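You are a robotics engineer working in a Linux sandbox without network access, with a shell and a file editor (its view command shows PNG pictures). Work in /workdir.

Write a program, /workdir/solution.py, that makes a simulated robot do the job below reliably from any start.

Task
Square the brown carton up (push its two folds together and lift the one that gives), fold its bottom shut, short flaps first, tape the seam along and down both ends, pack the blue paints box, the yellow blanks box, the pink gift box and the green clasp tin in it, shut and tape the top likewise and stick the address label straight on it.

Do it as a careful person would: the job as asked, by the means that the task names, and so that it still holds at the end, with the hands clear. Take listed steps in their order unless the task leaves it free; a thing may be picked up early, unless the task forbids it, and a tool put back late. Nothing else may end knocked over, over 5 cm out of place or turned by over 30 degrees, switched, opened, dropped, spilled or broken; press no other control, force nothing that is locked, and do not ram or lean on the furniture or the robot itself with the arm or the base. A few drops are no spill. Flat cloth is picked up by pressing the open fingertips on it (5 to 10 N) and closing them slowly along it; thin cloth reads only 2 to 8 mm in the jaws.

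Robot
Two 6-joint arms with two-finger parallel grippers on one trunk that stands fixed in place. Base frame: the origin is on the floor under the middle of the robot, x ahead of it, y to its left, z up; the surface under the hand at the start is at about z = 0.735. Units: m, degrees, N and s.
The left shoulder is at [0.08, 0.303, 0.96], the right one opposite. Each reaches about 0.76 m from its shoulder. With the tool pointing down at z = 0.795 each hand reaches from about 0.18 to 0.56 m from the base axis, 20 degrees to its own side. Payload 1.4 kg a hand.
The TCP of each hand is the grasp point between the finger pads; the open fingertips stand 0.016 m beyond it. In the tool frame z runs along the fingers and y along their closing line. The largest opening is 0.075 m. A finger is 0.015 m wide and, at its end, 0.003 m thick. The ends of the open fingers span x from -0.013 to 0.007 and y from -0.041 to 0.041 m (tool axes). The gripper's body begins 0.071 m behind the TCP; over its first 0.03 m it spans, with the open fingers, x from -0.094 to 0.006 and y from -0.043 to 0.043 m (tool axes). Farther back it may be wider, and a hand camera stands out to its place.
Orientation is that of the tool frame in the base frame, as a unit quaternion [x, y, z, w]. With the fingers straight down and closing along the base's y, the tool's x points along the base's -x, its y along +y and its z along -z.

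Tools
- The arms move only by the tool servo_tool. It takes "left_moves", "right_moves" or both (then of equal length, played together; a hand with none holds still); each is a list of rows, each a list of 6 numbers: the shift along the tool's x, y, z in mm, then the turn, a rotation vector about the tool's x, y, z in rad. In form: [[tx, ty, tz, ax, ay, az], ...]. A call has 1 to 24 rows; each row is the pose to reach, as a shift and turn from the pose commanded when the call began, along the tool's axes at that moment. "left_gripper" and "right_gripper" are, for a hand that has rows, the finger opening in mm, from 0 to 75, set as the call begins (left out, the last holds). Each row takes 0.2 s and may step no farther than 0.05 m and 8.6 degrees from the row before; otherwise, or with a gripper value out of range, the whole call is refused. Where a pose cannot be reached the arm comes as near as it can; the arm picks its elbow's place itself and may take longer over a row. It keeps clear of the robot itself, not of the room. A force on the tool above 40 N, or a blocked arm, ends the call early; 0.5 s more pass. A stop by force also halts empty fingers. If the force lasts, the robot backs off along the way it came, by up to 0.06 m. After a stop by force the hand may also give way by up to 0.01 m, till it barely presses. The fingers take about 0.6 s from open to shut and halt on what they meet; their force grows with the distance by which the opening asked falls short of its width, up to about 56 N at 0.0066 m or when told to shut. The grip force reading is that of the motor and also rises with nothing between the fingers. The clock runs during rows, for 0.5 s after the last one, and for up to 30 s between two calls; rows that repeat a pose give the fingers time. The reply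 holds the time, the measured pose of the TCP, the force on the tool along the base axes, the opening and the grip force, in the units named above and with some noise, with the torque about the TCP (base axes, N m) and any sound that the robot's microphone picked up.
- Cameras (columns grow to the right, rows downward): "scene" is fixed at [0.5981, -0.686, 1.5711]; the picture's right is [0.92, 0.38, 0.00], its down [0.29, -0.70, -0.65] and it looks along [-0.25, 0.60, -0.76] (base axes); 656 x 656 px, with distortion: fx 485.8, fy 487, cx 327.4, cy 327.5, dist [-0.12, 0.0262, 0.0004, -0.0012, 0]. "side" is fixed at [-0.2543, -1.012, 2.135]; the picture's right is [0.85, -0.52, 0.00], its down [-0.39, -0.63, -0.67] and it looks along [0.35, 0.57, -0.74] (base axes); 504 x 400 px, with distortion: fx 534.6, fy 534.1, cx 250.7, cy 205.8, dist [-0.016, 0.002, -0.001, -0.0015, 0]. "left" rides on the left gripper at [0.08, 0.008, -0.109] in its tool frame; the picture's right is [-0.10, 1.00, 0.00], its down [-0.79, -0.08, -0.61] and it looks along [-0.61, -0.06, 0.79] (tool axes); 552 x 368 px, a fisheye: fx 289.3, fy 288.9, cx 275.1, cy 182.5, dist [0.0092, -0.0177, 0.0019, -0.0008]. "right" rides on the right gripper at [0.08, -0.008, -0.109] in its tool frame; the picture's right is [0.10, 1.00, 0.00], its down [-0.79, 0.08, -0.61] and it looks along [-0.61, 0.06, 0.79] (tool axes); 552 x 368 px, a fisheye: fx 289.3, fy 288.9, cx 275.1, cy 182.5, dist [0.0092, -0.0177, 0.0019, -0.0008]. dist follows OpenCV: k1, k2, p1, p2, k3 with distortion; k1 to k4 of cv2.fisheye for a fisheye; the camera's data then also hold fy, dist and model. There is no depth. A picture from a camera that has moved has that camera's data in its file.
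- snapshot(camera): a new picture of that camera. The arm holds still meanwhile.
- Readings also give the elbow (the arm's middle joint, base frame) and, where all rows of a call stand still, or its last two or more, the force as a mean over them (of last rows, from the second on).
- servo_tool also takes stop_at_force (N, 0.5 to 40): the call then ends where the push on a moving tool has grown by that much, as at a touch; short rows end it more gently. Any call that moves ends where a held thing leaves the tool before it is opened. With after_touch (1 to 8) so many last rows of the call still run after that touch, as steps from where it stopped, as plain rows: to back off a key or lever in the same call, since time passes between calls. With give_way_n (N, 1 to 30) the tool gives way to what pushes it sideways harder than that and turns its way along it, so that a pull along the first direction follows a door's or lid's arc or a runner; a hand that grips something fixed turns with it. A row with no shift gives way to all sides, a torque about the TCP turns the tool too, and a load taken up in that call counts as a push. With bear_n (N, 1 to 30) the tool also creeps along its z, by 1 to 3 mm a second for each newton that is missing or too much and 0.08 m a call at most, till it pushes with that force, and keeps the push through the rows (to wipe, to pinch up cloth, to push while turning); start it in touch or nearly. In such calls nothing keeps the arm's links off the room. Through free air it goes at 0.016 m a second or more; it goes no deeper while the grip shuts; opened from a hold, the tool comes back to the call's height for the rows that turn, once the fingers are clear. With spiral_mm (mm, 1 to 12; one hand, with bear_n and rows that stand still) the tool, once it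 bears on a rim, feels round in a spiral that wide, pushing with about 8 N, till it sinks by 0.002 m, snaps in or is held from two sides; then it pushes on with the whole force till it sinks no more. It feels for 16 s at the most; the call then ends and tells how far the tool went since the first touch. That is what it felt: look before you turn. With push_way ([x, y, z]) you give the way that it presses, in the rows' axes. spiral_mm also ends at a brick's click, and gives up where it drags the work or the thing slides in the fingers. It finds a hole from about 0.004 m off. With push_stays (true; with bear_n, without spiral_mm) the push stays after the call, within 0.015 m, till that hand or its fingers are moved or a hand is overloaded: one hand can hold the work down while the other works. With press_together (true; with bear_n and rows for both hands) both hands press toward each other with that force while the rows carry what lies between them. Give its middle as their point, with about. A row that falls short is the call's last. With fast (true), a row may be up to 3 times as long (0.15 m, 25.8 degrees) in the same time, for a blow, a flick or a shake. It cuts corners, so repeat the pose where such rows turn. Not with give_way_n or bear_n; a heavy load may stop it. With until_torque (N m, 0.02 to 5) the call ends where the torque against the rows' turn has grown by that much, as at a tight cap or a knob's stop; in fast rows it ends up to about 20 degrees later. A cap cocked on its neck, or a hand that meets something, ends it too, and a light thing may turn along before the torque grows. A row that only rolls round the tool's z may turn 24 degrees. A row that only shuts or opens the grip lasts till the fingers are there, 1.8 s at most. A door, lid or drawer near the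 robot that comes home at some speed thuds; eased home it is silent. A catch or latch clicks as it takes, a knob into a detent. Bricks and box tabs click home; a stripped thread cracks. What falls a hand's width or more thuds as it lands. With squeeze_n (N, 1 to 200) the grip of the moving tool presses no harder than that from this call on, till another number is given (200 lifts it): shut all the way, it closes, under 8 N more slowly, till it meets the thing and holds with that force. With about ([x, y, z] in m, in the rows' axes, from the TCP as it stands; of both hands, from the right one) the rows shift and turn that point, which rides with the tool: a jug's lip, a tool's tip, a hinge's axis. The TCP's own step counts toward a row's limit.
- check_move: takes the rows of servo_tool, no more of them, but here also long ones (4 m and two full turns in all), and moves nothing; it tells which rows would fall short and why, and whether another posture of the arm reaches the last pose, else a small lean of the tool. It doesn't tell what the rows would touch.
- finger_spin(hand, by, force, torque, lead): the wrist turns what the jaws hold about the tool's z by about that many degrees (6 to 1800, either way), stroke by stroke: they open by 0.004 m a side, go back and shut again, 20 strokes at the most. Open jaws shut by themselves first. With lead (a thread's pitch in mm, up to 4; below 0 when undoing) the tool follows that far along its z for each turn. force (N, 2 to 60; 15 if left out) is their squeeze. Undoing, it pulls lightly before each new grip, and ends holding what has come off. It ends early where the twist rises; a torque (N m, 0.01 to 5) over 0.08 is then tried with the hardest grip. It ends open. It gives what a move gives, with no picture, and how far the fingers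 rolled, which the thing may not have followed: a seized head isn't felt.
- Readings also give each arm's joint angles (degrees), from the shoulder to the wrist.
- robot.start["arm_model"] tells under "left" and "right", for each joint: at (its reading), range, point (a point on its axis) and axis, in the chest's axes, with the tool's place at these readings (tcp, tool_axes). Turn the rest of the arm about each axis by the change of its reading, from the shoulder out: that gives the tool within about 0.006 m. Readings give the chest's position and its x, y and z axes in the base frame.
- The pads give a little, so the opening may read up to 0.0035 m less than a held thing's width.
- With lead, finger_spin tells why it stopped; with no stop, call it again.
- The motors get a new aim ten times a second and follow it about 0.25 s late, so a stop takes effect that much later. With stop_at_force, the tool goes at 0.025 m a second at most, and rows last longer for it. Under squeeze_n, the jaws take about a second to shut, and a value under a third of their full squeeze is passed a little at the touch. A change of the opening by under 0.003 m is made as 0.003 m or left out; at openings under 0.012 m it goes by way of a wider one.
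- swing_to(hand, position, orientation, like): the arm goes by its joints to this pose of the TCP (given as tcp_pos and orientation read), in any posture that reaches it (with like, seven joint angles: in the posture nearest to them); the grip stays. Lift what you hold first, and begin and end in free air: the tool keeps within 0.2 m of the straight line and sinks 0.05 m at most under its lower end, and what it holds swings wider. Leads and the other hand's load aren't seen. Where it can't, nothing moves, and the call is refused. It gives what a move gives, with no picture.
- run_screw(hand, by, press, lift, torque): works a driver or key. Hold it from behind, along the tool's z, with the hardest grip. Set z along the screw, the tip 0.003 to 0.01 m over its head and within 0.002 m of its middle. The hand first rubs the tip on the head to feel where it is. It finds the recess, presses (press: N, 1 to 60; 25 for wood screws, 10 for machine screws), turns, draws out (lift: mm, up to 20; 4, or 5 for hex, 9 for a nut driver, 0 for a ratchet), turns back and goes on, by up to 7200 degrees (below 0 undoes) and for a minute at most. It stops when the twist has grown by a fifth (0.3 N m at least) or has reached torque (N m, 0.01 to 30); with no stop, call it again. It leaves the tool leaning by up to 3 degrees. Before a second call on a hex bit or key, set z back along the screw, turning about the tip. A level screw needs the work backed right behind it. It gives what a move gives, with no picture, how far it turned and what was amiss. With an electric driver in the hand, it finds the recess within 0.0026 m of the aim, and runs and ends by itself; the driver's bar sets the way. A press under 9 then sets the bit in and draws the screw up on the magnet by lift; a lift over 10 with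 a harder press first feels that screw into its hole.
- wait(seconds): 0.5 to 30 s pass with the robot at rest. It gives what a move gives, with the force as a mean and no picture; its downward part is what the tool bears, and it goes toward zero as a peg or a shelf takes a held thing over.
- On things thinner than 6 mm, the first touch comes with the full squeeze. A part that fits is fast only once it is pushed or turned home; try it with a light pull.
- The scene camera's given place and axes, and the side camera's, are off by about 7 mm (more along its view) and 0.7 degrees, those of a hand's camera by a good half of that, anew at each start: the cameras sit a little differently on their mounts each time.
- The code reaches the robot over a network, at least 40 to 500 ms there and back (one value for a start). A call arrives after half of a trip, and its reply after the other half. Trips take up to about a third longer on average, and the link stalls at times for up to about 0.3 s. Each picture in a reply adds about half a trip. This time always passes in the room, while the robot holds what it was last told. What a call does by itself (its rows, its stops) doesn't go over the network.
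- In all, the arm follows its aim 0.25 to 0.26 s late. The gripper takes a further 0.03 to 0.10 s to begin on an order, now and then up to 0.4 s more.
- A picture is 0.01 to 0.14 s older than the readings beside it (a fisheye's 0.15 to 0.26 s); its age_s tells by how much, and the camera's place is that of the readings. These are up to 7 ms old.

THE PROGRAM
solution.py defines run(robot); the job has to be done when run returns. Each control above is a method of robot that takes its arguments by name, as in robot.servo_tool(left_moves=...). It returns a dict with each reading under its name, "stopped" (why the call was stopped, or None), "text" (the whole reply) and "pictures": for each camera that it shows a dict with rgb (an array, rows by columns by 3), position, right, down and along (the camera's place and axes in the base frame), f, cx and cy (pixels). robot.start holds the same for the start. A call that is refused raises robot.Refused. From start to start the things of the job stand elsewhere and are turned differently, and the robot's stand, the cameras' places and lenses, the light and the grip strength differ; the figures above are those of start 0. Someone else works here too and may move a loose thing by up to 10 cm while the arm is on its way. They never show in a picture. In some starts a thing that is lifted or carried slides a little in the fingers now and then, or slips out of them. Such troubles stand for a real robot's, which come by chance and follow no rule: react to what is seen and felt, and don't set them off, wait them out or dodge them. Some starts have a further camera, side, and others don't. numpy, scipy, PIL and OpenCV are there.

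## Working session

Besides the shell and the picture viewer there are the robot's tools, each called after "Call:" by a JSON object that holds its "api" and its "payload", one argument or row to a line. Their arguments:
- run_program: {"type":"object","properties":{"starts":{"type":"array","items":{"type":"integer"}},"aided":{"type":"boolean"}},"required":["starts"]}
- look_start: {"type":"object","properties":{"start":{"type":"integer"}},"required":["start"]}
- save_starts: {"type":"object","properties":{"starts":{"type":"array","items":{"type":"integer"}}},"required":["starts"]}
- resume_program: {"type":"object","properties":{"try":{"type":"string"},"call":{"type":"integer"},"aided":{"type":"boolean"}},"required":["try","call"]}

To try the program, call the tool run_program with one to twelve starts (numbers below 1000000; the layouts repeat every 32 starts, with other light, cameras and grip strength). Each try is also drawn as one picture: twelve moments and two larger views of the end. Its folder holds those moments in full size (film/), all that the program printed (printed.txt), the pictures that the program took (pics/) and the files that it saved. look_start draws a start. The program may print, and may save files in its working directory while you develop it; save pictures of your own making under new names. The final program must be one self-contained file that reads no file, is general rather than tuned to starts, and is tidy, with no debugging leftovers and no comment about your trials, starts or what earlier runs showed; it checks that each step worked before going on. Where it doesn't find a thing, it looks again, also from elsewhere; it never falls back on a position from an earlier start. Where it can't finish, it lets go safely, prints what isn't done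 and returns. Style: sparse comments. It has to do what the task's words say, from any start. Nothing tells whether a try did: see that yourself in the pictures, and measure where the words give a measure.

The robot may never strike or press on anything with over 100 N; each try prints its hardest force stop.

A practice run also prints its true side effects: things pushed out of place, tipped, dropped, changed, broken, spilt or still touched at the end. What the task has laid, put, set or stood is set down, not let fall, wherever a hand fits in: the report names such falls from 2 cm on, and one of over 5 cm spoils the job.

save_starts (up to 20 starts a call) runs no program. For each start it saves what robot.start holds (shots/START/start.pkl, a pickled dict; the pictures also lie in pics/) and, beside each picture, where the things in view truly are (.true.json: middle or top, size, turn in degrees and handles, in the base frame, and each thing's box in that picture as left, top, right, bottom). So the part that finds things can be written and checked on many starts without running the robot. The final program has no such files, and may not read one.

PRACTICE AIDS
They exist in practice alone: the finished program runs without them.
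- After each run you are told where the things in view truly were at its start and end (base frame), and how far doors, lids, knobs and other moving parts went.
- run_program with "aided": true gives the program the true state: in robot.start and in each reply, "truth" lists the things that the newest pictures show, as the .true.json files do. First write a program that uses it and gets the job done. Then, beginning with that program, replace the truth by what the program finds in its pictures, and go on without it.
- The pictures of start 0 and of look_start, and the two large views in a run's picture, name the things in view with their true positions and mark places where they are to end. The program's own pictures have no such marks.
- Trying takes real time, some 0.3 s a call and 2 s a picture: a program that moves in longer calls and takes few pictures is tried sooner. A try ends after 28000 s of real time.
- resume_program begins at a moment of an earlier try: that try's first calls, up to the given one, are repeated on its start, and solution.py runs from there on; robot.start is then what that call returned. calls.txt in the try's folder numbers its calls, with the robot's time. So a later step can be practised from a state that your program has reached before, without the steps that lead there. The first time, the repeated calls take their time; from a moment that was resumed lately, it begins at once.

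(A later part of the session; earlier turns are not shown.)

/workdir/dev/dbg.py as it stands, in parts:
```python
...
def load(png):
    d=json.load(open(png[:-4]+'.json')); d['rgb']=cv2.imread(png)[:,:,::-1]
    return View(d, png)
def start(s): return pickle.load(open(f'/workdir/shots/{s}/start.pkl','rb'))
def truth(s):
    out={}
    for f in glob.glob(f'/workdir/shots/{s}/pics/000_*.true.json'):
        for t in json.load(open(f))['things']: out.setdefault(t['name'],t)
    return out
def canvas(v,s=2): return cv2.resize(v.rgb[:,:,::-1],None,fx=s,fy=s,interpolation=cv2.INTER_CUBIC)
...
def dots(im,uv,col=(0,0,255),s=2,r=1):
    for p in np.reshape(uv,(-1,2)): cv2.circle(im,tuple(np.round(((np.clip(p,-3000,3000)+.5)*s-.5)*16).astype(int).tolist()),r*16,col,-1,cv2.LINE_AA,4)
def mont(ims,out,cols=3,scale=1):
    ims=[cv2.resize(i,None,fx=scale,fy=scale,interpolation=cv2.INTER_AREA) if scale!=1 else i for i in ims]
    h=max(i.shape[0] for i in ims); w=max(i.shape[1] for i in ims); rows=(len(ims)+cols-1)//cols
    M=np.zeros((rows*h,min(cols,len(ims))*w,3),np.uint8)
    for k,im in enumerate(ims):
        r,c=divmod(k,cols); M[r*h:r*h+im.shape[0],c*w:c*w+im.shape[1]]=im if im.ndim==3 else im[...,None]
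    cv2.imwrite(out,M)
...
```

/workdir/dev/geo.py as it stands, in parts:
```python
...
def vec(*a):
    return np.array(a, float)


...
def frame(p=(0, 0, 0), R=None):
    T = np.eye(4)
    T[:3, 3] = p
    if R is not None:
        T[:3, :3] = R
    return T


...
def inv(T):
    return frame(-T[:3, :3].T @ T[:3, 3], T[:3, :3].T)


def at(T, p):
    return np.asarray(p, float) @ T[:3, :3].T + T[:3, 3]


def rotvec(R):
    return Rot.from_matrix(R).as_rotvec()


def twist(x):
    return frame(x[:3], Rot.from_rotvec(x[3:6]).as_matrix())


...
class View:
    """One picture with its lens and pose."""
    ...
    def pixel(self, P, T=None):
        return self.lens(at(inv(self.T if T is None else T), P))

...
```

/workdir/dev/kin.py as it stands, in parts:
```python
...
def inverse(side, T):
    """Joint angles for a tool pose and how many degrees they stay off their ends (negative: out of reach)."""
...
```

Call:
{"api": "run_program", "payload": {
  "starts": [10,13,23],
  "aided": true
}}

```text
start 10: the program ran to its end; ended at 109 s after 68 calls; force stops 0; side effects: none; picture: runs/004_start10/film.png
truly, at the start (base frame, m): brown carton middle [0.423, 0.124, 0.737], turned -90.0 degrees; blue paints box middle [0.332, 0.482, 0.754], turned -51.0 degrees; brown carton inside top [0.378, 0.124, 0.813], turned -90.0 degrees; yellow blanks box middle [0.291, 0.311, 0.752], turned 64.0 degrees; pink gift box middle [0.424, 0.381, 0.749], turned 3.0 degrees; green clasp tin middle [0.391, -0.422, 0.752], turned -113.0 degrees; address label middle [0.558, 0.384, 0.81], turned -90.0 degrees; brown carton back bottom flap middle [0.334, -0.026, 0.746], turned to 0.0 degrees (shut 90.0, open 0.0); brown carton back wall middle [0.423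, -0.026, 0.746], turned to 178.0 degrees (shut 90.0, open 0.0); brown carton right wall middle [0.423, -0.061, 0.739], turned to 2.0 degrees (shut 90.0, open 0.0); brown carton front bottom flap middle [0.334, 0.124, 0.737], turned to 0.0 degrees (shut 90.0, open 0.0); brown carton left bottom flap middle [0.338, 0.159, 0.743], turned to 0.0 degrees (shut 90.0, open 0.0); brown carton back top flap middle [0.512, -0.026, 0.746], turned to 0.0 degrees (shut 90.0, open 0.0); brown carton left wall middle [0.423, 0.159, 0.743], turned to 2.0 degrees (shut 90.0, open 0.0); red tape gun middle [0.446, -0.252, 0.764], turned 2.0 degrees; brown carton front top flap middle [0.512, 0.124, 0.737], turned to 0.0 degrees (shut 90.0, open 0.0)
truly, at the end (base frame, m): blue paints box middle [0.332, 0.482, 0.754], turned -51.0 degrees; brown carton inside top [0.378, 0.124, 0.813], turned -90.0 degrees; yellow blanks box middle [0.291, 0.311, 0.752], turned 64.0 degrees; pink gift box middle [0.424, 0.381, 0.749], turned 3.0 degrees; green clasp tin middle [0.391, -0.422, 0.752], turned -113.0 degrees; address label middle [0.558, 0.384, 0.81], turned -90.0 degrees; red tape gun middle [0.446, -0.252, 0.764], turned 2.0 degrees; brown carton left bottom flap middle [0.338, 0.159, 0.743], turned to 0.0 degrees (shut 90.0, open 0.0); brown carton front bottom flap middle [0.334, 0.124, 0.737], turned to 0.0 degrees (shut 90.0, open 0.0); brown carton left wall middle [0.423, 0.159, 0.743], turned to 2.0 degrees (shut 90.0, open 0.0); label feeder middle [0.584, 0.384, 0.772], turned -90.0 degrees; brown carton right bottom flap middle [0.338, -0.061, 0.739], turned to -0.0 degrees (shut 90.0, open 0.0); brown carton left top flap middle [0.508, 0.159, 0.743], turned to 0.0 degrees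 (shut 90.0, open 0.0); brown carton right wall middle [0.423, -0.061, 0.739], turned to 2.0 degrees (shut 90.0, open 0.0); brown carton back bottom flap middle [0.334, -0.026, 0.746], turned to 0.0 degrees (shut 90.0, open 0.0)
truly, parts that move: brown carton back bottom flap turns from 90 (shut) to 0 (open) degrees: 0 at the start, 0 to 0 on the way, 0 at the end; brown carton back wall turns from 90 (shut) to 0 (open) degrees: 178 at the start, 178 to 178 on the way, 178 at the end; brown carton right wall turns from 90 (shut) to 0 (open) degrees: 2 at the start, 2 to 2 on the way, 2 at the end; brown carton front bottom flap turns from 90 (shut) to 0 (open) degrees: 0 at the start, 0 to 0 on the way, 0 at the end; brown carton left bottom flap turns from 90 (shut) to 0 (open) degrees: 0 at the start, 0 to 0 on the way, 0 at the end; brown carton back top flap turns from 90 (shut) to 0 (open) degrees: 0 at the start, 0 to 0 on the way, 0 at the end; brown carton left wall turns from 90 (shut) to 0 (open) degrees: 2 at the start, 2 to 2 on the way, 2 at the end; brown carton front top flap turns from 90 (shut) to 0 (open) degrees: 0 at the start, 0 to 0 on the way, 0 at the end
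66), np.float64(0.0641073718590646))
right [ 0.4 -1.2  1.4 -1.1  0.9  2.1] [-4.2 -2.1 -1. ] (np.float64(0.00024269987429338126), np.float64(0.07547876582138204))
right [ 0.1 -1.3  1.4 -1.6 -1.5 -1.8] [-7.4 -1.9 -1.7] (np.float64(0.00036343821628344374), np.float64(0.06216914881723691))
right [-0.1  1.7 -0.6  1.3  1.8 -2.4] [ 3.5  3.  -0.2] (np.float64(0.0005759372956937692), np.float64(0.1696349440349446))
right [ 0.4 -1.4  1.5 -1.7 -1.1  2.3] [-4.8 -2.8 -0.1] (np.float64(0.00040721885857972505), np.float64(0.06159055689024333))
left [ 0.1 -0.9  0.5  1.6 -0.7 -1.8] [-1.3  1.8  0.6] (np.float64(0.00043469036720407964), np.float64(0.10016109840304425))
left [-0.  -1.8  2.  -3.   1.5 -1.5] [-4.2  1.  -1.1] (np.float64(0.0007000653242067641), np.float64(0.1635578973811159))
left [ 0.3 -1.4  1.5 -1.  -0.9  2. ] [-4.7  3.8 -1. ] (np.float64(0.00022990840206950082), np.float64(0.0653294118596416))
left [-0.2 -1.6  1.6 -2.   1.5 -2.8] [-5.4  0.6 -0.5] (np.float64(0.00019855652575152816), np.float64(0.18403726298230363))
left [ 0.1 -2.   1.6 -2.4 -1.7  2.5] [-6.6  4.2  0.1] (np.float64(0.000585220894231944), np.float64(0.2113429843459601))
left [ 0.3  1.6 -0.9  1.5 -1.8  2.8] [ 2.6 -3.8 -0.5] (np.float64(0.0004212152250803146), np.float64(0.1226600592531217))
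left [-0.  -1.3  0.9 -2.8  0.8 -2.1] [-4.4  3.8 -1.7] (np.float64(0.000517388179451014), np.float64(0.12791726123799949))
left [-0.5  0.5 -0.9  2.6  1.5 -2.2] [ 1.7 -1.4  0.6] (np.float64(0.00014091162041330026), np.float64(0.059207131143256264))
left [ 0.5 -1.2  0.9 -2.9 -1.8 -1.1] [-2.7  2.6 -0.5] (np.float64(0.000536297941910004), np.float64(0.1987966079285596))
left [-0.4  1.3 -0.8 -1.4  1.7 -2.7] [ 4.  -1.3  0.6] (np.float64(0.00048751298119589846), np.float64(0.07094062713882215))
left [ 0.4  1.3 -0.8  1.2 -1.2  2.5] [ 4.2 -1.6 -0.7] (np.float64(0.0001351390305625049), np.float64(0.0520003990089823))
left [ 0.4  1.3 -0.9  1.1 -1.4 -1.6] [ 2.9 -3.4  0.1] (np.float64(0.000751017171633679), np.float64(0.15523974137562802))
left [ 0.1 -1.9  2.  -2.6 -1.1  2.2] [-1.7  7.5  0. ] (np.float64(0.0003064260066834224), np.float64(0.08136575062444179))
left [ 0.1 -1.4  1.3 -2.7  1.7 -2.3] [-5.1  1.9 -0.1] (np.float64(0.0005043384364409725), np.float64(0.07861131773748664))
left [ 0.3  1.6 -0.6 -0.9 -1.   2.4] [ 5.8 -2.4 -1. ] (np.float64(0.00043879306858470236), np.float64(0.04704511075760468))
left [ 0.1 -1.6  1.8  0.  -2.  -1.1] [-2.6  5.1  0. ] (np.float64(0.0003495916804047367), np.float64(0.06510016455835947))

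start 13: the program ran to its end; ended at 102 s after 68 calls; force stops 0; side effects: none; picture: runs/004_start13/film.png
truly, at the start (base frame, m): brown carton middle [0.423, 0.124, 0.737], turned -90.0 degrees; blue paints box middle [0.303, 0.412, 0.754], turned -15.0 degrees; brown carton inside top [0.378, 0.124, 0.813], turned -90.0 degrees; yellow blanks box middle [0.374, 0.301, 0.752], turned 98.0 degrees; pink gift box middle [0.462, 0.449, 0.749], turned 175.0 degrees; green clasp tin middle [0.291, -0.452, 0.752], turned 125.0 degrees; address label middle [0.558, 0.384, 0.81], turned -90.0 degrees; brown carton back bottom flap middle [0.334, -0.026, 0.746], turned to 0.0 degrees (shut 90.0, open 0.0); brown carton back wall middle [0.423, -0.026, 0.746], turned to 178.0 degrees (shut 90.0, open 0.0); brown carton right wall middle [0.423, -0.061, 0.739], turned to 2.0 degrees (shut 90.0, open 0.0); brown carton front bottom flap middle [0.334, 0.124, 0.737], turned to 0.0 degrees (shut 90.0, open 0.0); brown carton left bottom flap middle [0.338, 0.159, 0.743], turned to 0.0 degrees (shut 90.0, open 0.0); label feeder middle [0.584, 0.384, 0.772], turned -90.0 degrees; brown carton left wall middle [0.423, 0.159, 0.743], turned to 2.0 degrees (shut 90.0, open 0.0); brown carton back top flap middle [0.512, -0.026, 0.746], turned to 0.0 degrees (shut 90.0, open 0.0); brown carton right top flap middle [0.508, -0.061, 0.739], turned to -0.0 degrees (shut 90.0, open 0.0)
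truly, at the end (base frame, m): blue paints box middle [0.303, 0.412, 0.754], turned -15.0 degrees; brown carton inside top [0.378, 0.124, 0.813], turned -90.0 degrees; yellow blanks box middle [0.374, 0.301, 0.752], turned 98.0 degrees; pink gift box middle [0.462, 0.449, 0.749], turned 175.0 degrees; green clasp tin middle [0.291, -0.452, 0.752], turned 125.0 degrees; address label middle [0.558, 0.384, 0.81], turned -90.0 degrees; red tape gun middle [0.446, -0.252, 0.764], turned 2.0 degrees; brown carton left bottom flap middle [0.338, 0.159, 0.743], turned to 0.0 degrees (shut 90.0, open 0.0); brown carton front bottom flap middle [0.334, 0.124, 0.737], turned to 0.0 degrees (shut 90.0, open 0.0); brown carton left wall middle [0.423, 0.159, 0.743], turned to 2.0 degrees (shut 90.0, open 0.0); label feeder middle [0.584, 0.384, 0.772], turned -90.0 degrees; brown carton right bottom flap middle [0.338, -0.061, 0.739], turned to -0.0 degrees (shut 90.0, open 0.0); brown carton left top flap middle [0.508, 0.159, 0.743], turned to 0.0 degrees (shut 90.0, open 0.0)
truly, parts that move: brown carton back bottom flap turns from 90 (shut) to 0 (open) degrees: 0 at the start, 0 to 0 on the way, 0 at the end; brown carton back wall turns from 90 (shut) to 0 (open) degrees: 178 at the start, 178 to 178 on the way, 178 at the end; brown carton right wall turns from 90 (shut) to 0 (open) degrees: 2 at the start, 2 to 2 on the way, 2 at the end; brown carton front bottom flap turns from 90 (shut) to 0 (open) degrees: 0 at the start, 0 to 0 on the way, 0 at the end; brown carton left bottom flap turns from 90 (shut) to 0 (open) degrees: 0 at the start, 0 to 0 on the way, 0 at the end; brown carton left wall turns from 90 (shut) to 0 (open) degrees: 2 at the start, 2 to 2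 on the way, 2 at the end; brown carton back top flap turns from 90 (shut) to 0 (open) degrees: 0 at the start, 0 to 0 on the way, 0 at the end; brown carton right top flap turns from 90 (shut) to 0 (open) degrees: -0 at the start, -0 to -0 on the way, -0 at the end
loat64(0.12361896028179889))
right [ 0.4 -1.   1.1 -0.7  0.9  2. ] [-2.9 -1.8  0.7] (np.float64(0.0003100290265448587), np.float64(0.11716683442857775))
right [ 0.2 -1.2  0.8 -1.4 -1.7 -1.5] [-6.4 -2.7 -1.2] (np.float64(0.00020273014554658705), np.float64(0.03939754803613399))
right [-0.3  1.9 -1.2  1.7  2.1 -2.5] [ 3.6  3.9 -1.5] (np.float64(0.0003334081121082239), np.float64(0.04016888210185057))
right [ 0.4 -1.5  1.4 -1.5 -1.1  2.1] [-5.1 -2.7 -0.6] (np.float64(0.0003821636367070617), np.float64(0.11779042808899497))
left [ 0.4 -1.2  0.6  1.5 -0.7 -1.6] [-1.1  0.9  1.1] (np.float64(0.0003038898651136566), np.float64(0.08390181140772204))
left [-0.3 -1.5  2.  -3.7  1.5 -1.5] [-4.8  0.7 -1.1] (np.float64(0.0004185355580035463), np.float64(0.14818039978129033))
left [ 0.3 -1.4  1.6 -1.5 -0.8  2.1] [-3.4  3.3 -1.7] (np.float64(0.0004230352600472712), np.float64(0.057444360027868235))
left [-0.1 -1.6  1.4 -1.6  1.6 -2.7] [-5.9  1.1 -0.3] (np.float64(0.0003359082094123803), np.float64(0.11785694584464879))
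left [ 0.2 -1.9  2.1 -2.8 -1.5  2.2] [-6.6  5.1 -1.3] (np.float64(0.0002383956885676854), np.float64(0.1381436053833552))
left [ 0.5  1.4 -0.8  1.6 -2.   2.7] [ 2.7 -4.  -1.2] (np.float64(0.0005360451097898571), np.float64(0.1689316287678649))
left [-0.3 -1.5  1.2 -2.9  1.  -2.1] [-4.   3.1 -1.7] (np.float64(0.0005715767639611934), np.float64(0.06280456054892895))
left [-0.5  1.2 -0.9  1.7  1.2 -1.2] [ 2.5 -2.4 -0.1] (np.float64(0.00038639137690281964), np.float64(0.12711641526504738))
left [ 0.5 -1.5  1.8 -3.4 -1.8 -1.1] [-3.2  3.2 -1.2] (np.float64(0.00033520767603634677), np.float64(0.07792959101362146))
left [-0.5  1.4 -0.8 -1.3  1.7 -2.5] [ 4.7 -1.7  0.3] (np.float64(0.00026649235713929536), np.float64(0.08492034176455344))
left [ 0.6  1.2 -0.8  1.  -1.1  2.3] [ 4.7 -0.2 -0.3] (np.float64(0.00029502891371224787), np.float64(0.12860623057349457))
left [ 0.3  1.5 -0.9  1.3 -1.3 -1.7] [ 3.3 -2.4 -1.2] (np.float64(0.00045934947077287235), np.float64(0.14209495083226759))
left [ 0.2 -1.5  1.5 -3.5 -1.1  2.8] [-1.7  4.9 -0.2] (np.float64(0.00029374295740804574), np.float64(0.08550566758586159))
left [-0.2 -1.8  1.9 -3.2  1.7 -2.7] [-4.6  1.5 -1.3] (np.float64(0.00014416346731935858), np.float64(0.06370590270466617))
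left [ 0.4  1.6 -0.5 -0.8 -0.8  2.1] [ 5.7 -1.7  0.2] (np.float64(0.0005411988097038896), np.float64(0.07950101341595525))
left [ 0.1 -1.5  1.3 -0.1 -2.  -0.9] [-2.1  3.6  0.8] (np.float64(0.0003542914856467856), np.float64(0.09643073252304615))

start 23: the program ran to its end; ended at 124 s after 68 calls; force stops 0; side effects: none; picture: runs/004_start23/film.png
truly, at the start (base frame, m): brown carton middle [0.423, 0.124, 0.737], turned -90.0 degrees; blue paints box middle [0.436, 0.464, 0.754], turned -56.0 degrees; brown carton inside top [0.378, 0.124, 0.813], turned -90.0 degrees; yellow blanks box middle [0.332, 0.394, 0.752], turned -49.0 degrees; pink gift box middle [0.406, 0.295, 0.749], turned -15.0 degrees; green clasp tin middle [0.317, -0.45, 0.752], turned 175.0 degrees; address label middle [0.558, 0.384, 0.81], turned -90.0 degrees; brown carton back bottom flap middle [0.334, -0.026, 0.746], turned to 0.0 degrees (shut 90.0, open 0.0); brown carton right bottom flap middle [0.338, -0.061, 0.739], turned to -0.0 degrees (shut 90.0, open 0.0); brown carton left bottom flap middle [0.338, 0.159, 0.743], turned to 0.0 degrees (shut 90.0, open 0.0); brown carton front bottom flap middle [0.334, 0.124, 0.737], turned to 0.0 degrees (shut 90.0, open 0.0); brown carton back wall middle [0.423, -0.026, 0.746], turned to 178.0 degrees (shut 90.0, open 0.0); brown carton right wall middle [0.423, -0.061, 0.739], turned to 2.0 degrees (shut 90.0, open 0.0); brown carton left wall middle [0.423, 0.159, 0.743], turned to 2.0 degrees (shut 90.0, open 0.0); brown carton back top flap middle [0.512, -0.026, 0.746], turned to 0.0 degrees (shut 90.0, open 0.0); brown carton right top flap middle [0.508, -0.061, 0.739], turned to -0.0 degrees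 (shut 90.0, open 0.0)
truly, at the end (base frame, m): blue paints box middle [0.436, 0.464, 0.754], turned -56.0 degrees; brown carton inside top [0.378, 0.124, 0.813], turned -90.0 degrees; yellow blanks box middle [0.332, 0.394, 0.752], turned -49.0 degrees; pink gift box middle [0.406, 0.295, 0.749], turned -15.0 degrees; green clasp tin middle [0.317, -0.45, 0.752], turned 175.0 degrees; address label middle [0.558, 0.384, 0.81], turned -90.0 degrees; red tape gun middle [0.446, -0.252, 0.764], turned 2.0 degrees; brown carton left bottom flap middle [0.338, 0.159, 0.743], turned to 0.0 degrees (shut 90.0, open 0.0); brown carton front bottom flap middle [0.334, 0.124, 0.737], turned to 0.0 degrees (shut 90.0, open 0.0); brown carton left wall middle [0.423, 0.159, 0.743], turned to 2.0 degrees (shut 90.0, open 0.0); label feeder middle [0.584, 0.384, 0.772], turned -90.0 degrees; brown carton right bottom flap middle [0.338, -0.061, 0.739], turned to -0.0 degrees (shut 90.0, open 0.0); brown carton left top flap middle [0.508, 0.159, 0.743], turned to 0.0 degrees (shut 90.0, open 0.0)
truly, parts that move: brown carton back bottom flap turns from 90 (shut) to 0 (open) degrees: 0 at the start, 0 to 0 on the way, 0 at the end; brown carton right bottom flap turns from 90 (shut) to 0 (open) degrees: -0 at the start, -0 to -0 on the way, -0 at the end; brown carton left bottom flap turns from 90 (shut) to 0 (open) degrees: 0 at the start, 0 to 0 on the way, 0 at the end; brown carton front bottom flap turns from 90 (shut) to 0 (open) degrees: 0 at the start, 0 to 0 on the way, 0 at the end; brown carton back wall turns from 90 (shut) to 0 (open) degrees: 178 at the start, 178 to 178 on the way, 178 at the end; brown carton right wall turns from 90 (shut) to 0 (open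) degrees: 2 at the start, 2 to 2 on the way, 2 at the end; brown carton left wall turns from 90 (shut) to 0 (open) degrees: 2 at the start, 2 to 2 on the way, 2 at the end; brown carton back top flap turns from 90 (shut) to 0 (open) degrees: 0 at the start, 0 to 0 on the way, 0 at the end
t64(0.035047396110150134))
right [ 0.2 -1.   1.  -0.7  0.9  2.3] [-3.7 -2.9 -1.3] (np.float64(0.00031060896300030263), np.float64(0.06594935037454477))
right [ 0.1 -1.5  1.4 -1.6 -1.5 -1.5] [-7.9 -2.2 -1.2] (np.float64(0.00037220299687918155), np.float64(0.08013699447540987))
right [-0.2  1.6 -0.2  0.9  2.1 -2.4] [ 4.2  3.5 -0.2] (np.float64(0.00040615915503617304), np.float64(0.0916925017043357))
right [ 0.4 -1.6  1.5 -1.6 -1.4  2.3] [-3.8 -2.8 -0.4] (np.float64(0.0003539896882138812), np.float64(0.04897427894458549))
left [ 0.5 -1.1  0.6  1.3 -1.4 -1.5] [-0.6  1.6  1.6] (np.float64(0.00031526157536797446), np.float64(0.05151003181782401))
left [-0.2 -1.3  1.4 -3.3  1.8 -1.5] [-4.1  0.5 -1.4] (np.float64(0.00023989085136371627), np.float64(0.07820938313144463))
left [ 0.4 -1.5  1.2 -1.1 -1.1  2.6] [-4.1  3.3 -0.3] (np.float64(0.00036137741758437395), np.float64(0.06930303553960337))
left [-0.  -1.7  1.9 -1.9  1.7 -2.5] [-6.4  2.  -0.7] (np.float64(0.0001661493070887443), np.float64(0.05469513836717367))
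left [ 0.2 -1.7  1.5 -2.6 -1.9  2.3] [-5.   4.4  0. ] (np.float64(0.0004104341200104345), np.float64(0.13114479672743795))
left [ 0.3  1.5 -0.9  1.6 -1.8  1.8] [ 3.3 -3.9 -1.4] (np.float64(0.00028568286124418214), np.float64(0.0996110797125982))
left [-0.1 -1.   0.4 -2.6  1.1 -1.9] [-4.3  4.1 -2. ] (np.float64(0.00040787550238716847), np.float64(0.08472805185509694))
left [-0.4  1.2 -0.8  2.3  1.6 -2. ] [ 1.3 -2.4  1.4] (np.float64(0.0002649039482222072), np.float64(0.08267146404961154))
left [ 0.3 -1.4  1.7 -3.3 -2.1 -1. ] [-2.9  3.1 -0.9] (np.float64(0.0006095761400260022), np.float64(0.15698210991956557))
left [-0.2  1.4 -0.7 -1.3  1.9 -2.3] [ 3.8 -2.3 -0.4] (np.float64(0.00030802849488210243), np.float64(0.08462514089027988))
left [ 0.4  1.3 -1.1  1.3 -1.3  2.2] [ 3.5 -0.9  0. ] (np.float64(0.00038840437157390453), np.float64(0.10659495582045911))
left [ 0.4  1.5 -0.7  1.1 -1.7 -1.4] [ 2.5 -3.6 -0.2] (np.float64(0.00014056750201571787), np.float64(0.04324219930278362))
left [ 0.2 -1.5  1.1 -3.3 -1.4  3.1] [-1.9  5.3 -1. ] (np.float64(0.0005196743761856852), np.float64(0.08189512788895971))
left [ 0.  -1.7  1.8 -3.2  1.8 -2.7] [-4.8  1.6  0.3] (np.float64(0.00034638766193109547), np.float64(0.15817805935725598))
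left [ 0.3  1.9 -1.  -0.7 -0.9  2.2] [ 5.4 -1.8 -0.3] (np.float64(0.000681045830880207), np.float64(0.11788877738292484))
left [ 0.2 -1.5  1.6 -0.5 -2.5 -0.9] [-2.5  4.6  0. ] (np.float64(0.0004134172903903312), np.float64(0.03647110155869898))
```

```bash
cd /workdir; cat > /tmp/t.py <<'E'
import sys; sys.path.insert(0,'/workdir/dev')
from dbg import *
def col(v,P):
    uv=v.pixel(P); ok=(uv[:,0]>3)&(uv[:,0]<v.w-4)&(uv[:,1]>3)&(uv[:,1]<v.h-4)
    u=np.round(uv[ok]).astype(int); c=cv2.blur(v.rgb,(3,3))[u[:,1],u[:,0]].astype(float)+4
    c=c[c.sum(1)>200]
    if len(c)<5: return np.full(3,np.nan)
    return np.median(np.c_[np.log(c[:,0]/c[:,1]),np.log(c[:,1]/c[:,2]),c[:,1]],0)
rng=np.random.default_rng(0)
np.set_printoptions(precision=2,suppress=True,linewidth=200)
for s in range(0,32,3):
    t=truth(s); d=start(s)
    for c in ('scene','left','right'):
        v=View(d['pictures'][c]); w=t.get('brown carton left wall') or t.get('brown carton')
        cc=np.array(w['centre'])
        tab=col(v,np.c_[rng.uniform(0.4,0.7,400),rng.uniform(-.5,.6,400),np.full(400,.735)])
        o=[col(v,cc+np.c_[rng.uniform(-.04,.04,(60,2)),np.zeros(60)])]
        if c=='scene':
          for n in ('blue paints box','yellow blanks box','pink gift box','green clasp tin','address label'):
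            p=np.array(t[n]['centre']); p[2]=t[n]['foot_top_z'][1]
            o.append(col(v,p+np.c_[rng.uniform(-.02,.02,(60,2)),np.zeros(60)]))
        print(s,c[0],tab,*[np.r_[x[:2]-tab[:2],x[2]/tab[2]] for x in o])
E
python3 /tmp/t.py
```

```text
0 s [  0.02   0.05 147.  ] [0.2  0.32 0.97] [-0.25 -0.15  1.07] [0.19 0.72 0.76] [ 0.54 -0.11  0.73] [-0.26  0.23  1.3 ] [0.   0.   1.52]
0 l [  0.01   0.04 141.  ] [0.2  0.32 0.99]
0 r [  0.1    0.09 136.  ] [0.17 0.29 1.07]
3 s [  0.04  -0.01 150.  ] [0.2  0.31 0.98] [-0.25 -0.14  1.03] [0.11 0.69 1.35] [ 0.42 -0.05  0.57] [-0.52  0.45  1.08] [-0.01  0.03  1.62]
3 l [  0.05   0.02 165.  ] [0.11 0.25 1.03]
3 r [ -0.04  -0.03 172.  ] [0.19 0.3  1.04]
6 s [  0.01   0.02 178.  ] [0.2  0.31 0.94] [-0.26 -0.15  0.94] [0.08 0.63 1.21] [ 0.34 -0.1   0.63] [-0.51  0.42  1.08] [-0.01  0.    1.36]
6 l [  0.12   0.08 172.  ] [nan nan nan]
6 r [  0.03   0.02 183.  ] [0.18 0.28 0.93]
9 s [  0.07   0.05 138.  ] [0.2  0.32 0.92] [-0.26 -0.18  0.76] [0.16 0.69 0.98] [ 0.52 -0.13  0.75] [-0.44  0.37  1.06] [0.01 0.02 1.38]
9 l [  0.01   0.02 148.  ] [0.19 0.31 1.03]
9 r [  0.03   0.03 183.  ] [0.2  0.3  0.93]Traceback (most recent call last):
  File "/tmp/t.py", line 15, in <module>
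    cc=np.array(w['centre'])
                ~^^^^^^^^^^
TypeError: 'NoneType' object is not subscriptable
```

```bash
cd /workdir; cat > dev/see0.py <<'E'
from geo import *
from scipy.optimize import least_squares, minimize
TABLE=0.735
def sample(img,uv):
    m=np.asarray(uv,np.float32).reshape(-1,1,2)
    out=np.concatenate([cv2.remap(img,m[i:i+30000],None,cv2.INTER_LINEAR,borderMode=cv2.BORDER_REPLICATE) for i in range(0,len(m),30000)])
    return out.reshape(uv.shape[:-1]+img.shape[2:])
def prepare(v):
    c=cv2.GaussianBlur(v.rgb.astype(np.float32),(0,0),0.7)+4
    L=np.log(c); ab=np.dstack([L[...,0]-L[...,1],L[...,1]-L[...,2]]); g=c.mean(2)
    gx,gy=np.meshgrid(np.linspace(.25,.75,40),np.linspace(-.6,.65,80))
    uv=v.pixel(np.dstack([gx,gy,np.full_like(gx,TABLE)]).reshape(-1,3)); uv=uv[inside(v,uv)]
    s,l=sample(ab,uv),sample(g,uv); k=(l>80)&(np.abs(s-0.04).max(1)<0.16)
    s,l=s[k],l[k]; m=np.median(s,0)
    for r in (.08,.05,.04): k=np.abs(s-m).max(1)<r; m=np.median(s[k],0)
    v.ab=(ab-m).astype(np.float32); v.grey=g/np.median(l[k])
    t=v.ab@vec(.2,.31).astype(np.float32)/0.1361; off=np.abs(v.ab@vec(.31,-.2).astype(np.float32))/0.369
    v.card=(np.clip(t,0,1)*np.clip((1.9-t)/0.3,0,1)*np.clip((0.12-off)/0.05,0,1)*np.clip((v.grey-.25)/.15,0,1)).astype(np.float32)
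    dark=((v.grey<0.45)&(t<0.6)).astype(np.uint8)
    v.dark=cv2.dilate(cv2.morphologyEx(dark,cv2.MORPH_OPEN,np.ones((7,7))),np.ones((7,7))).astype(np.float32)
    return v
def inside(v,uv,m=3): return (uv[...,0]>m)&(uv[...,0]<v.w-1-m)&(uv[...,1]>m)&(uv[...,1]<v.h-1-m)
def seg(a,b,inward,kind,gap=0.008,trim=0.004):
    a,b=vec(*a),vec(*b); L=np.linalg.norm(b-a); u=(b-a)/L
    s=np.linspace(trim,L-trim,max(2,int(L/gap)))
    return [(a+u*t,u,vec(*inward),kind) for t in s]
def pack(items): return [np.array(x) for x in zip(*items)]
def search(v,T,P,U,I,kind,reach):
    uv=v.pixel(P,T); t=v.pixel(P+U*1e-3,T)-uv; n=np.c_[t[:,1],-t[:,0]]/np.linalg.norm(t,axis=1,keepdims=True)
    n*=np.where(((v.pixel(P+I*1e-3,T)-uv)*n).sum(1)>0,-1,1)[:,None]
    s=np.arange(-reach-2,reach+2.01,0.5); line=uv[:,None]+n[:,None]*s[None,:,None]
    c,g=sample(v.card,line),sample(v.grey,line)
    step=(c[:,:-8]*.5+c[:,2:-6]*.5-c[:,6:-2]*.5-c[:,8:]*.5)
    cg=c*g; step=0.5*step+0.5*(cg[:,2:-6]-cg[:,6:-2])/np.maximum(cg.max(1,keepdims=True),.4)
    dip=(np.minimum(g[:,:-8],g[:,8:])-g[:,4:-4])/np.maximum(g[:,:-8],.2)
    sc=np.where(kind[:,None]==0,step,dip*np.where(kind==1,2,8)[:,None]); s=s[4:-4]
    k=np.argmax(sc*(1-0.3*(s/reach)**2),1); i=np.arange(len(k)); k1=np.clip(k,1,len(s)-2)
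    a,b,d=sc[i,k1-1],sc[i,k1],sc[i,k1+1]; off=np.clip(.5*(a-d)/np.minimum(a-2*b+d,-1e-6),-1,1)*.5
    hit=uv+n*(s[k1]+off)[:,None]
    ok=(k==k1)&(b>0.3)&inside(v,hit)&(sample(v.dark,hit)<0.1)
    return hit,n,ok
def flat_edges():
    z=lambda y:0.0128 if y<0.035 else 0.0128-(y-0.035)/0.15*0.0058
    P=lambda x,y:(x,y,z(y)); E=[]
    for s in (-1,1):
        E+=seg(P(s*.127,-.182),P(s*.127,.032),(-s,0,0),0)+seg(P(s*.123,.038),P(s*.123,.182),(-s,0,0),0)
        E+=seg(P(s*.051,-.182),P(s*.127,-.182),(0,1,0),0)+seg(P(s*.051,.182),P(s*.123,.182),(0,-1,0),0)
        E+=seg(P(s*.055,.035),P(s*.123,.035),(0,1,0),1,0.004)
        E+=seg(P(s*.051,-.182),P(s*.051,.032),(1,0,0),2)+seg(P(s*.047,.038),P(s*.047,.182),(1,0,0),2)
    E+=seg(P(-.051,-.185),P(.051,-.185),(0,1,0),0)+seg(P(-.047,.185),P(.047,.185),(0,-1,0),0)
    return pack(E)
def coarse(v,C):
    gx,gy=np.meshgrid(np.linspace(-.16,.16,33),np.linspace(-.22,.22,45)); P=np.c_[gx.ravel(),gy.ravel(),np.full(gx.size,.01)]
    w=np.where((np.abs(P[:,0])<.125)&(np.abs(P[:,1])<.185),1.,-1.); P=at(C,P)
    img=(v.card*2-1)*(1-v.dark); x=np.zeros(3)
    for sig in (8,3):
        b=cv2.GaussianBlur(img,(0,0),sig)
        def cost(x):
            uv=v.pixel(P,v.T@twist(np.r_[0,0,0,x])); return -(sample(b,uv)*w*inside(v,uv)).sum()
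        x=minimize(cost,x,method='Nelder-Mead',options=dict(initial_simplex=x+np.vstack([np.zeros(3),np.eye(3)*.04]),xatol=1e-3,fatol=.1)).x
    return np.r_[0,0,0,x]
def locate(v,C):
    P,U,I,K=flat_edges(); P=at(C,P); U=U@C[:3,:3].T; I=I@C[:3,:3].T
    x=coarse(v,C)
    for reach in (14,9,6,4,3,3):
        hit,n,ok=search(v,v.T@twist(x),P,U,I,K,reach)
        if reach>5: ok&=K<2
        f=lambda x:np.r_[((v.pixel(P[ok],v.T@twist(x))-hit[ok])*n[ok]).sum(1),x[:3]/0.03]
        r=least_squares(f,x,loss='soft_l1' if reach>5 else 'cauchy',f_scale=max(.6,reach/6)); x=r.x
    return v.T@twist(x),hit[ok],np.median(np.abs(f(x))),P,r.jac
E
cat > /tmp/t.py <<'E'
import sys,time; sys.path.insert(0,'/workdir/dev')
from dbg import *; from see0 import *; from kin import *
np.set_printoptions(precision=1,suppress=True,linewidth=200)
C=frame((0.423,0.049,TABLE)); data={}
for s in (10,13,23):
    L=pickle.load(open(f'runs/004_start{s}/log.pkl','rb'))['log']; ims=[]; data[s]=[]
    for e in L:
        if e['name']!='snapshot': continue
        h=e['args']['camera']; v=prepare(View(e['reply']['pictures'][h]))
        T,hit,res,P,J=locate(v,C)
        im=canvas(v,1); dots(im,v.pixel(P,T),(0,255,0),1,0); dots(im,hit,s=1,r=1); ims.append(im)
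        if h=='scene': print('scene',(T[:3,3]-v.T[:3,3])*1000,np.degrees(rotvec(T[:3,:3]@v.T[:3,:3].T))); continue
        side=1 if h=='left' else -1
        r=e['last']; Tr=frame(r[h+'_tcp_pos'],Rot.from_quat(r[h+'_orientation']).as_matrix()); q=inverse(side,Tr)[0]
        M=inv(Tr)@v.T; Tt=T@inv(M); qt=inverse(side,Tt)[0]; qc=inverse(side,e['cmd'][h])[0]
        data[s].append(dict(h=h,q=q,qc=qc,T=T,M=M,J=J,res=res,Tr=Tr,n=len(hit)))
        if s==10: print(h[0],len(hit),round(res,2),'dp',(Tt[:3,3]-Tr[:3,3])*1000,'dq',qt-q,'cmd-q',qc-q)
    if s==10: mont(ims[:16],'v/a.png',4,0.8)
pickle.dump(data,open('/tmp/cal.pkl','wb'))
E
time python3 /tmp/t.py
```

```text
r 144 0.13 dp [  0.8 -19.6  -3.8] dq [-2.5  1.  -1.   3.9  0.6  3.3] cmd-q [ 0.1  1.3 -1.4 -0.1 -1.3 -1.8]
r 139 0.19 dp [ -1.1 -16.9  -3.7] dq [-1.8  0.8 -0.9  4.5 -0.2  2.6] cmd-q [-0.5  0.3  1.3 -1.4  1.1  1.1]
r 161 0.22 dp [ -2.3 -17.7  -6.7] dq [-2.7  1.5 -1.   4.   0.9  4.1] cmd-q [ 0.6 -1.3  1.  -1.6 -1.7 -1.7]
r 171 0.29 dp [  2.6 -11.6   0.7] dq [-1.5  2.  -2.9  3.9 -1.6  4.2] cmd-q [-0.2  0.9 -0.8  2.1  2.1 -1.3]
r 183 0.15 dp [ -0.8 -22.  -12.8] dq [-2.6  0.4  0.9  3.1  2.6  0.6] cmd-q [ 0.   1.1  1.1 -1.4 -2.6  2. ]
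r 114 0.11 dp [  0.1 -17.1  -0.4] dq [-2.2  1.7 -2.2  4.4 -0.3  3.7] cmd-q [-0.3  1.3 -1.2  1.   0.5 -1.6]
r 195 0.18 dp [  3.7 -21.5  -9.3] dq [-2.4  0.1  1.7  1.2  0.8  0.2] cmd-q [ 0.2 -0.5 -0.1  1.1 -2.   2.4]
r 124 0.18 dp [  7.7 -10.7  -4.2] dq [-1.   1.7 -1.9  2.7 -1.4  3. ] cmd-q [-0.3  1.4 -1.1  2.2  1.3  1.7]
r 152 0.15 dp [ -2.6 -19.2  -8.1] dq [-2.4  1.5 -1.2  5.  -0.3  4. ] cmd-q [-0.5 -1.5  0.8 -1.3  2.  -2.4]
r 128 0.1 dp [  4.1 -18.3  -8.8] dq [-2.   0.8 -0.3  3.6 -0.1  1.6] cmd-q [ 0.6  1.2 -1.2  1.1 -1.2  2.3]
r 110 0.1 dp [11.5 -6.  -3. ] dq [-0.9  0.8 -1.   1.  -1.8  4.9] cmd-q [-0.3  1.6 -1.4  4.   1.2 -1.8]
r 169 0.12 dp [ -3.7 -23.8 -10.7] dq [-2.6  1.  -0.4  5.8  0.5  3.6] cmd-q [ 0.3 -1.6  0.9 -3.   1.  -1.8]
r 139 0.17 dp [ -3.4 -15.   -3.3] dq [-2.1  1.8 -2.4  4.7  0.4  4.5] cmd-q [-0.5  1.2 -1.3  1.1 -0.9 -2.2]
r 143 0.19 dp [ 1.8 -9.   1.5] dq [-1.2  4.2 -7.5  6.5 -0.7  3.1] cmd-q [-0.1  1.3 -1.2  1.5  1.4  1.8]
r 137 0.16 dp [ -4.  -18.   -5.8] dq [-2.2  1.  -0.5  4.2  1.4  1.1] cmd-q [ 0.1 -1.6  0.6 -1.2 -1.7  2.5]
r 153 0.15 dp [  0.6 -12.1  -2.5] dq [-1.7  1.4 -1.9  3.9 -0.4  4.9] cmd-q [-0.4  1.4 -1.5  1.7  1.1 -2.3]
l 126 0.05 dp [-3.9  5.6 -4.1] dq [ 0.7 -0.3  0.9 -0.2  0.1 -4.3] cmd-q [-0.1  0.9 -0.5 -1.6  0.8  1.8]
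l 125 0.13 dp [ 3.4  4.1 -2.7] dq [ 0.3 -0.3  1.  -2.5  1.3 -4.5] cmd-q [ 0.1  1.8 -2.   3.1 -1.5  1.5]
l 108 0.15 dp [ 1.   1.9 -3.3] dq [ 0.4 -0.3  1.2 -0.9  0.6 -3.3] cmd-q [-0.2  1.3 -1.4  0.9  0.9 -2. ]
l 133 0.09 dp [-1.4  3.9 -1.3] dq [ 0.3 -0.4  0.9 -1.1  1.3 -5.2] cmd-q [ 0.2  1.4 -1.4  1.8 -1.5  2.8]
l 81 0.16 dp [ 3.8  0.2 -3.4] dq [ 0.7 -0.9  2.1 -2.5 -0.4 -2.3] cmd-q [-0.1  1.8 -1.4  2.2  1.8 -2.5]
l 187 0.13 dp [ 0.2  2.6 -4.3] dq [ 0.4  0.3  0.6 -0.2 -0.1 -2.5] cmd-q [-0.3 -1.6  0.9 -1.5  1.9 -2.9]
l 122 0.2 dp [ 2.2 -1.9 -4. ] dq [-0.1 -1.4  3.1 -3.1  1.2 -4.9] cmd-q [ 0.1  1.4 -1.   2.9 -0.8  2.1]
l 178 0.17 dp [-5.8  2.5 -5.4] dq [-0.3  0.2  1.  -0.3  1.5 -5.4] cmd-q [ 0.5 -0.5  0.9 -2.6 -1.5  2.2]
l 129 0.18 dp [ 3.2  1.  -3.7] dq [ 0.8 -0.9  2.1 -3.2 -0.2 -3.6] cmd-q [-0.4  1.1 -0.8  2.7  1.8  1. ]
l 130 0.18 dp [-1.6  5.  -3. ] dq [ 0.3 -0.2  1.  -1.2  1.1 -4.8] cmd-q [ 0.4 -1.3  0.7  1.5 -1.7  2.6]
l 94 0.15 dp [ 5.   2.4 -3.6] dq [ 1.   1.4 -1.1  0.6 -0.5 -2.3] cmd-q [-0.4 -1.3  0.7 -1.2  1.2 -2.5]
l 131 0.11 dp [-0.9  0.7 -4.6] dq [ 0.3  0.4  0.6 -0.7  0.6 -4.9] cmd-q [-0.5 -1.3  0.8 -1.1  1.4  1.5]
l 176 0.15 dp [ 4.1 -0.7 -5.5] dq [ 0.4 -0.6  2.  -2.5  0.6 -3. ] cmd-q [-0.2  2.  -2.1  2.7  1.1 -2.3]
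l 130 0.17 dp [ 2.8  3.  -2.1] dq [ 0.3 -0.3  0.9 -2.   1.6 -5.2] cmd-q [-0.2  1.2 -1.1  2.5 -1.7  2.3]
l 109 0.1 dp [ 4.9  2.7 -4.1] dq [ 0.8  1.  -0.6  0.2  0.1 -2.3] cmd-q [-0.2 -1.5  0.5  1.   1.  -2.4]
l 172 0.12 dp [-1.5  2.  -5.9] dq [ 0.2 -0.3  1.8 -1.2  0.1 -4.1] cmd-q [-0.1  1.6 -1.7 -0.   2.   1.2]
scene [-10.5  10.1 -18.3] [-0.2 -0.1  0.2]
scene [ 9.8 11.9  5.4] [0.6 1.  0. ]
scene [-23.3   3.2  -5.2] [ 0.4 -0.7 -0.8]
real	0m6.192s
user	0m6.137s
sys	0m0.194s
```

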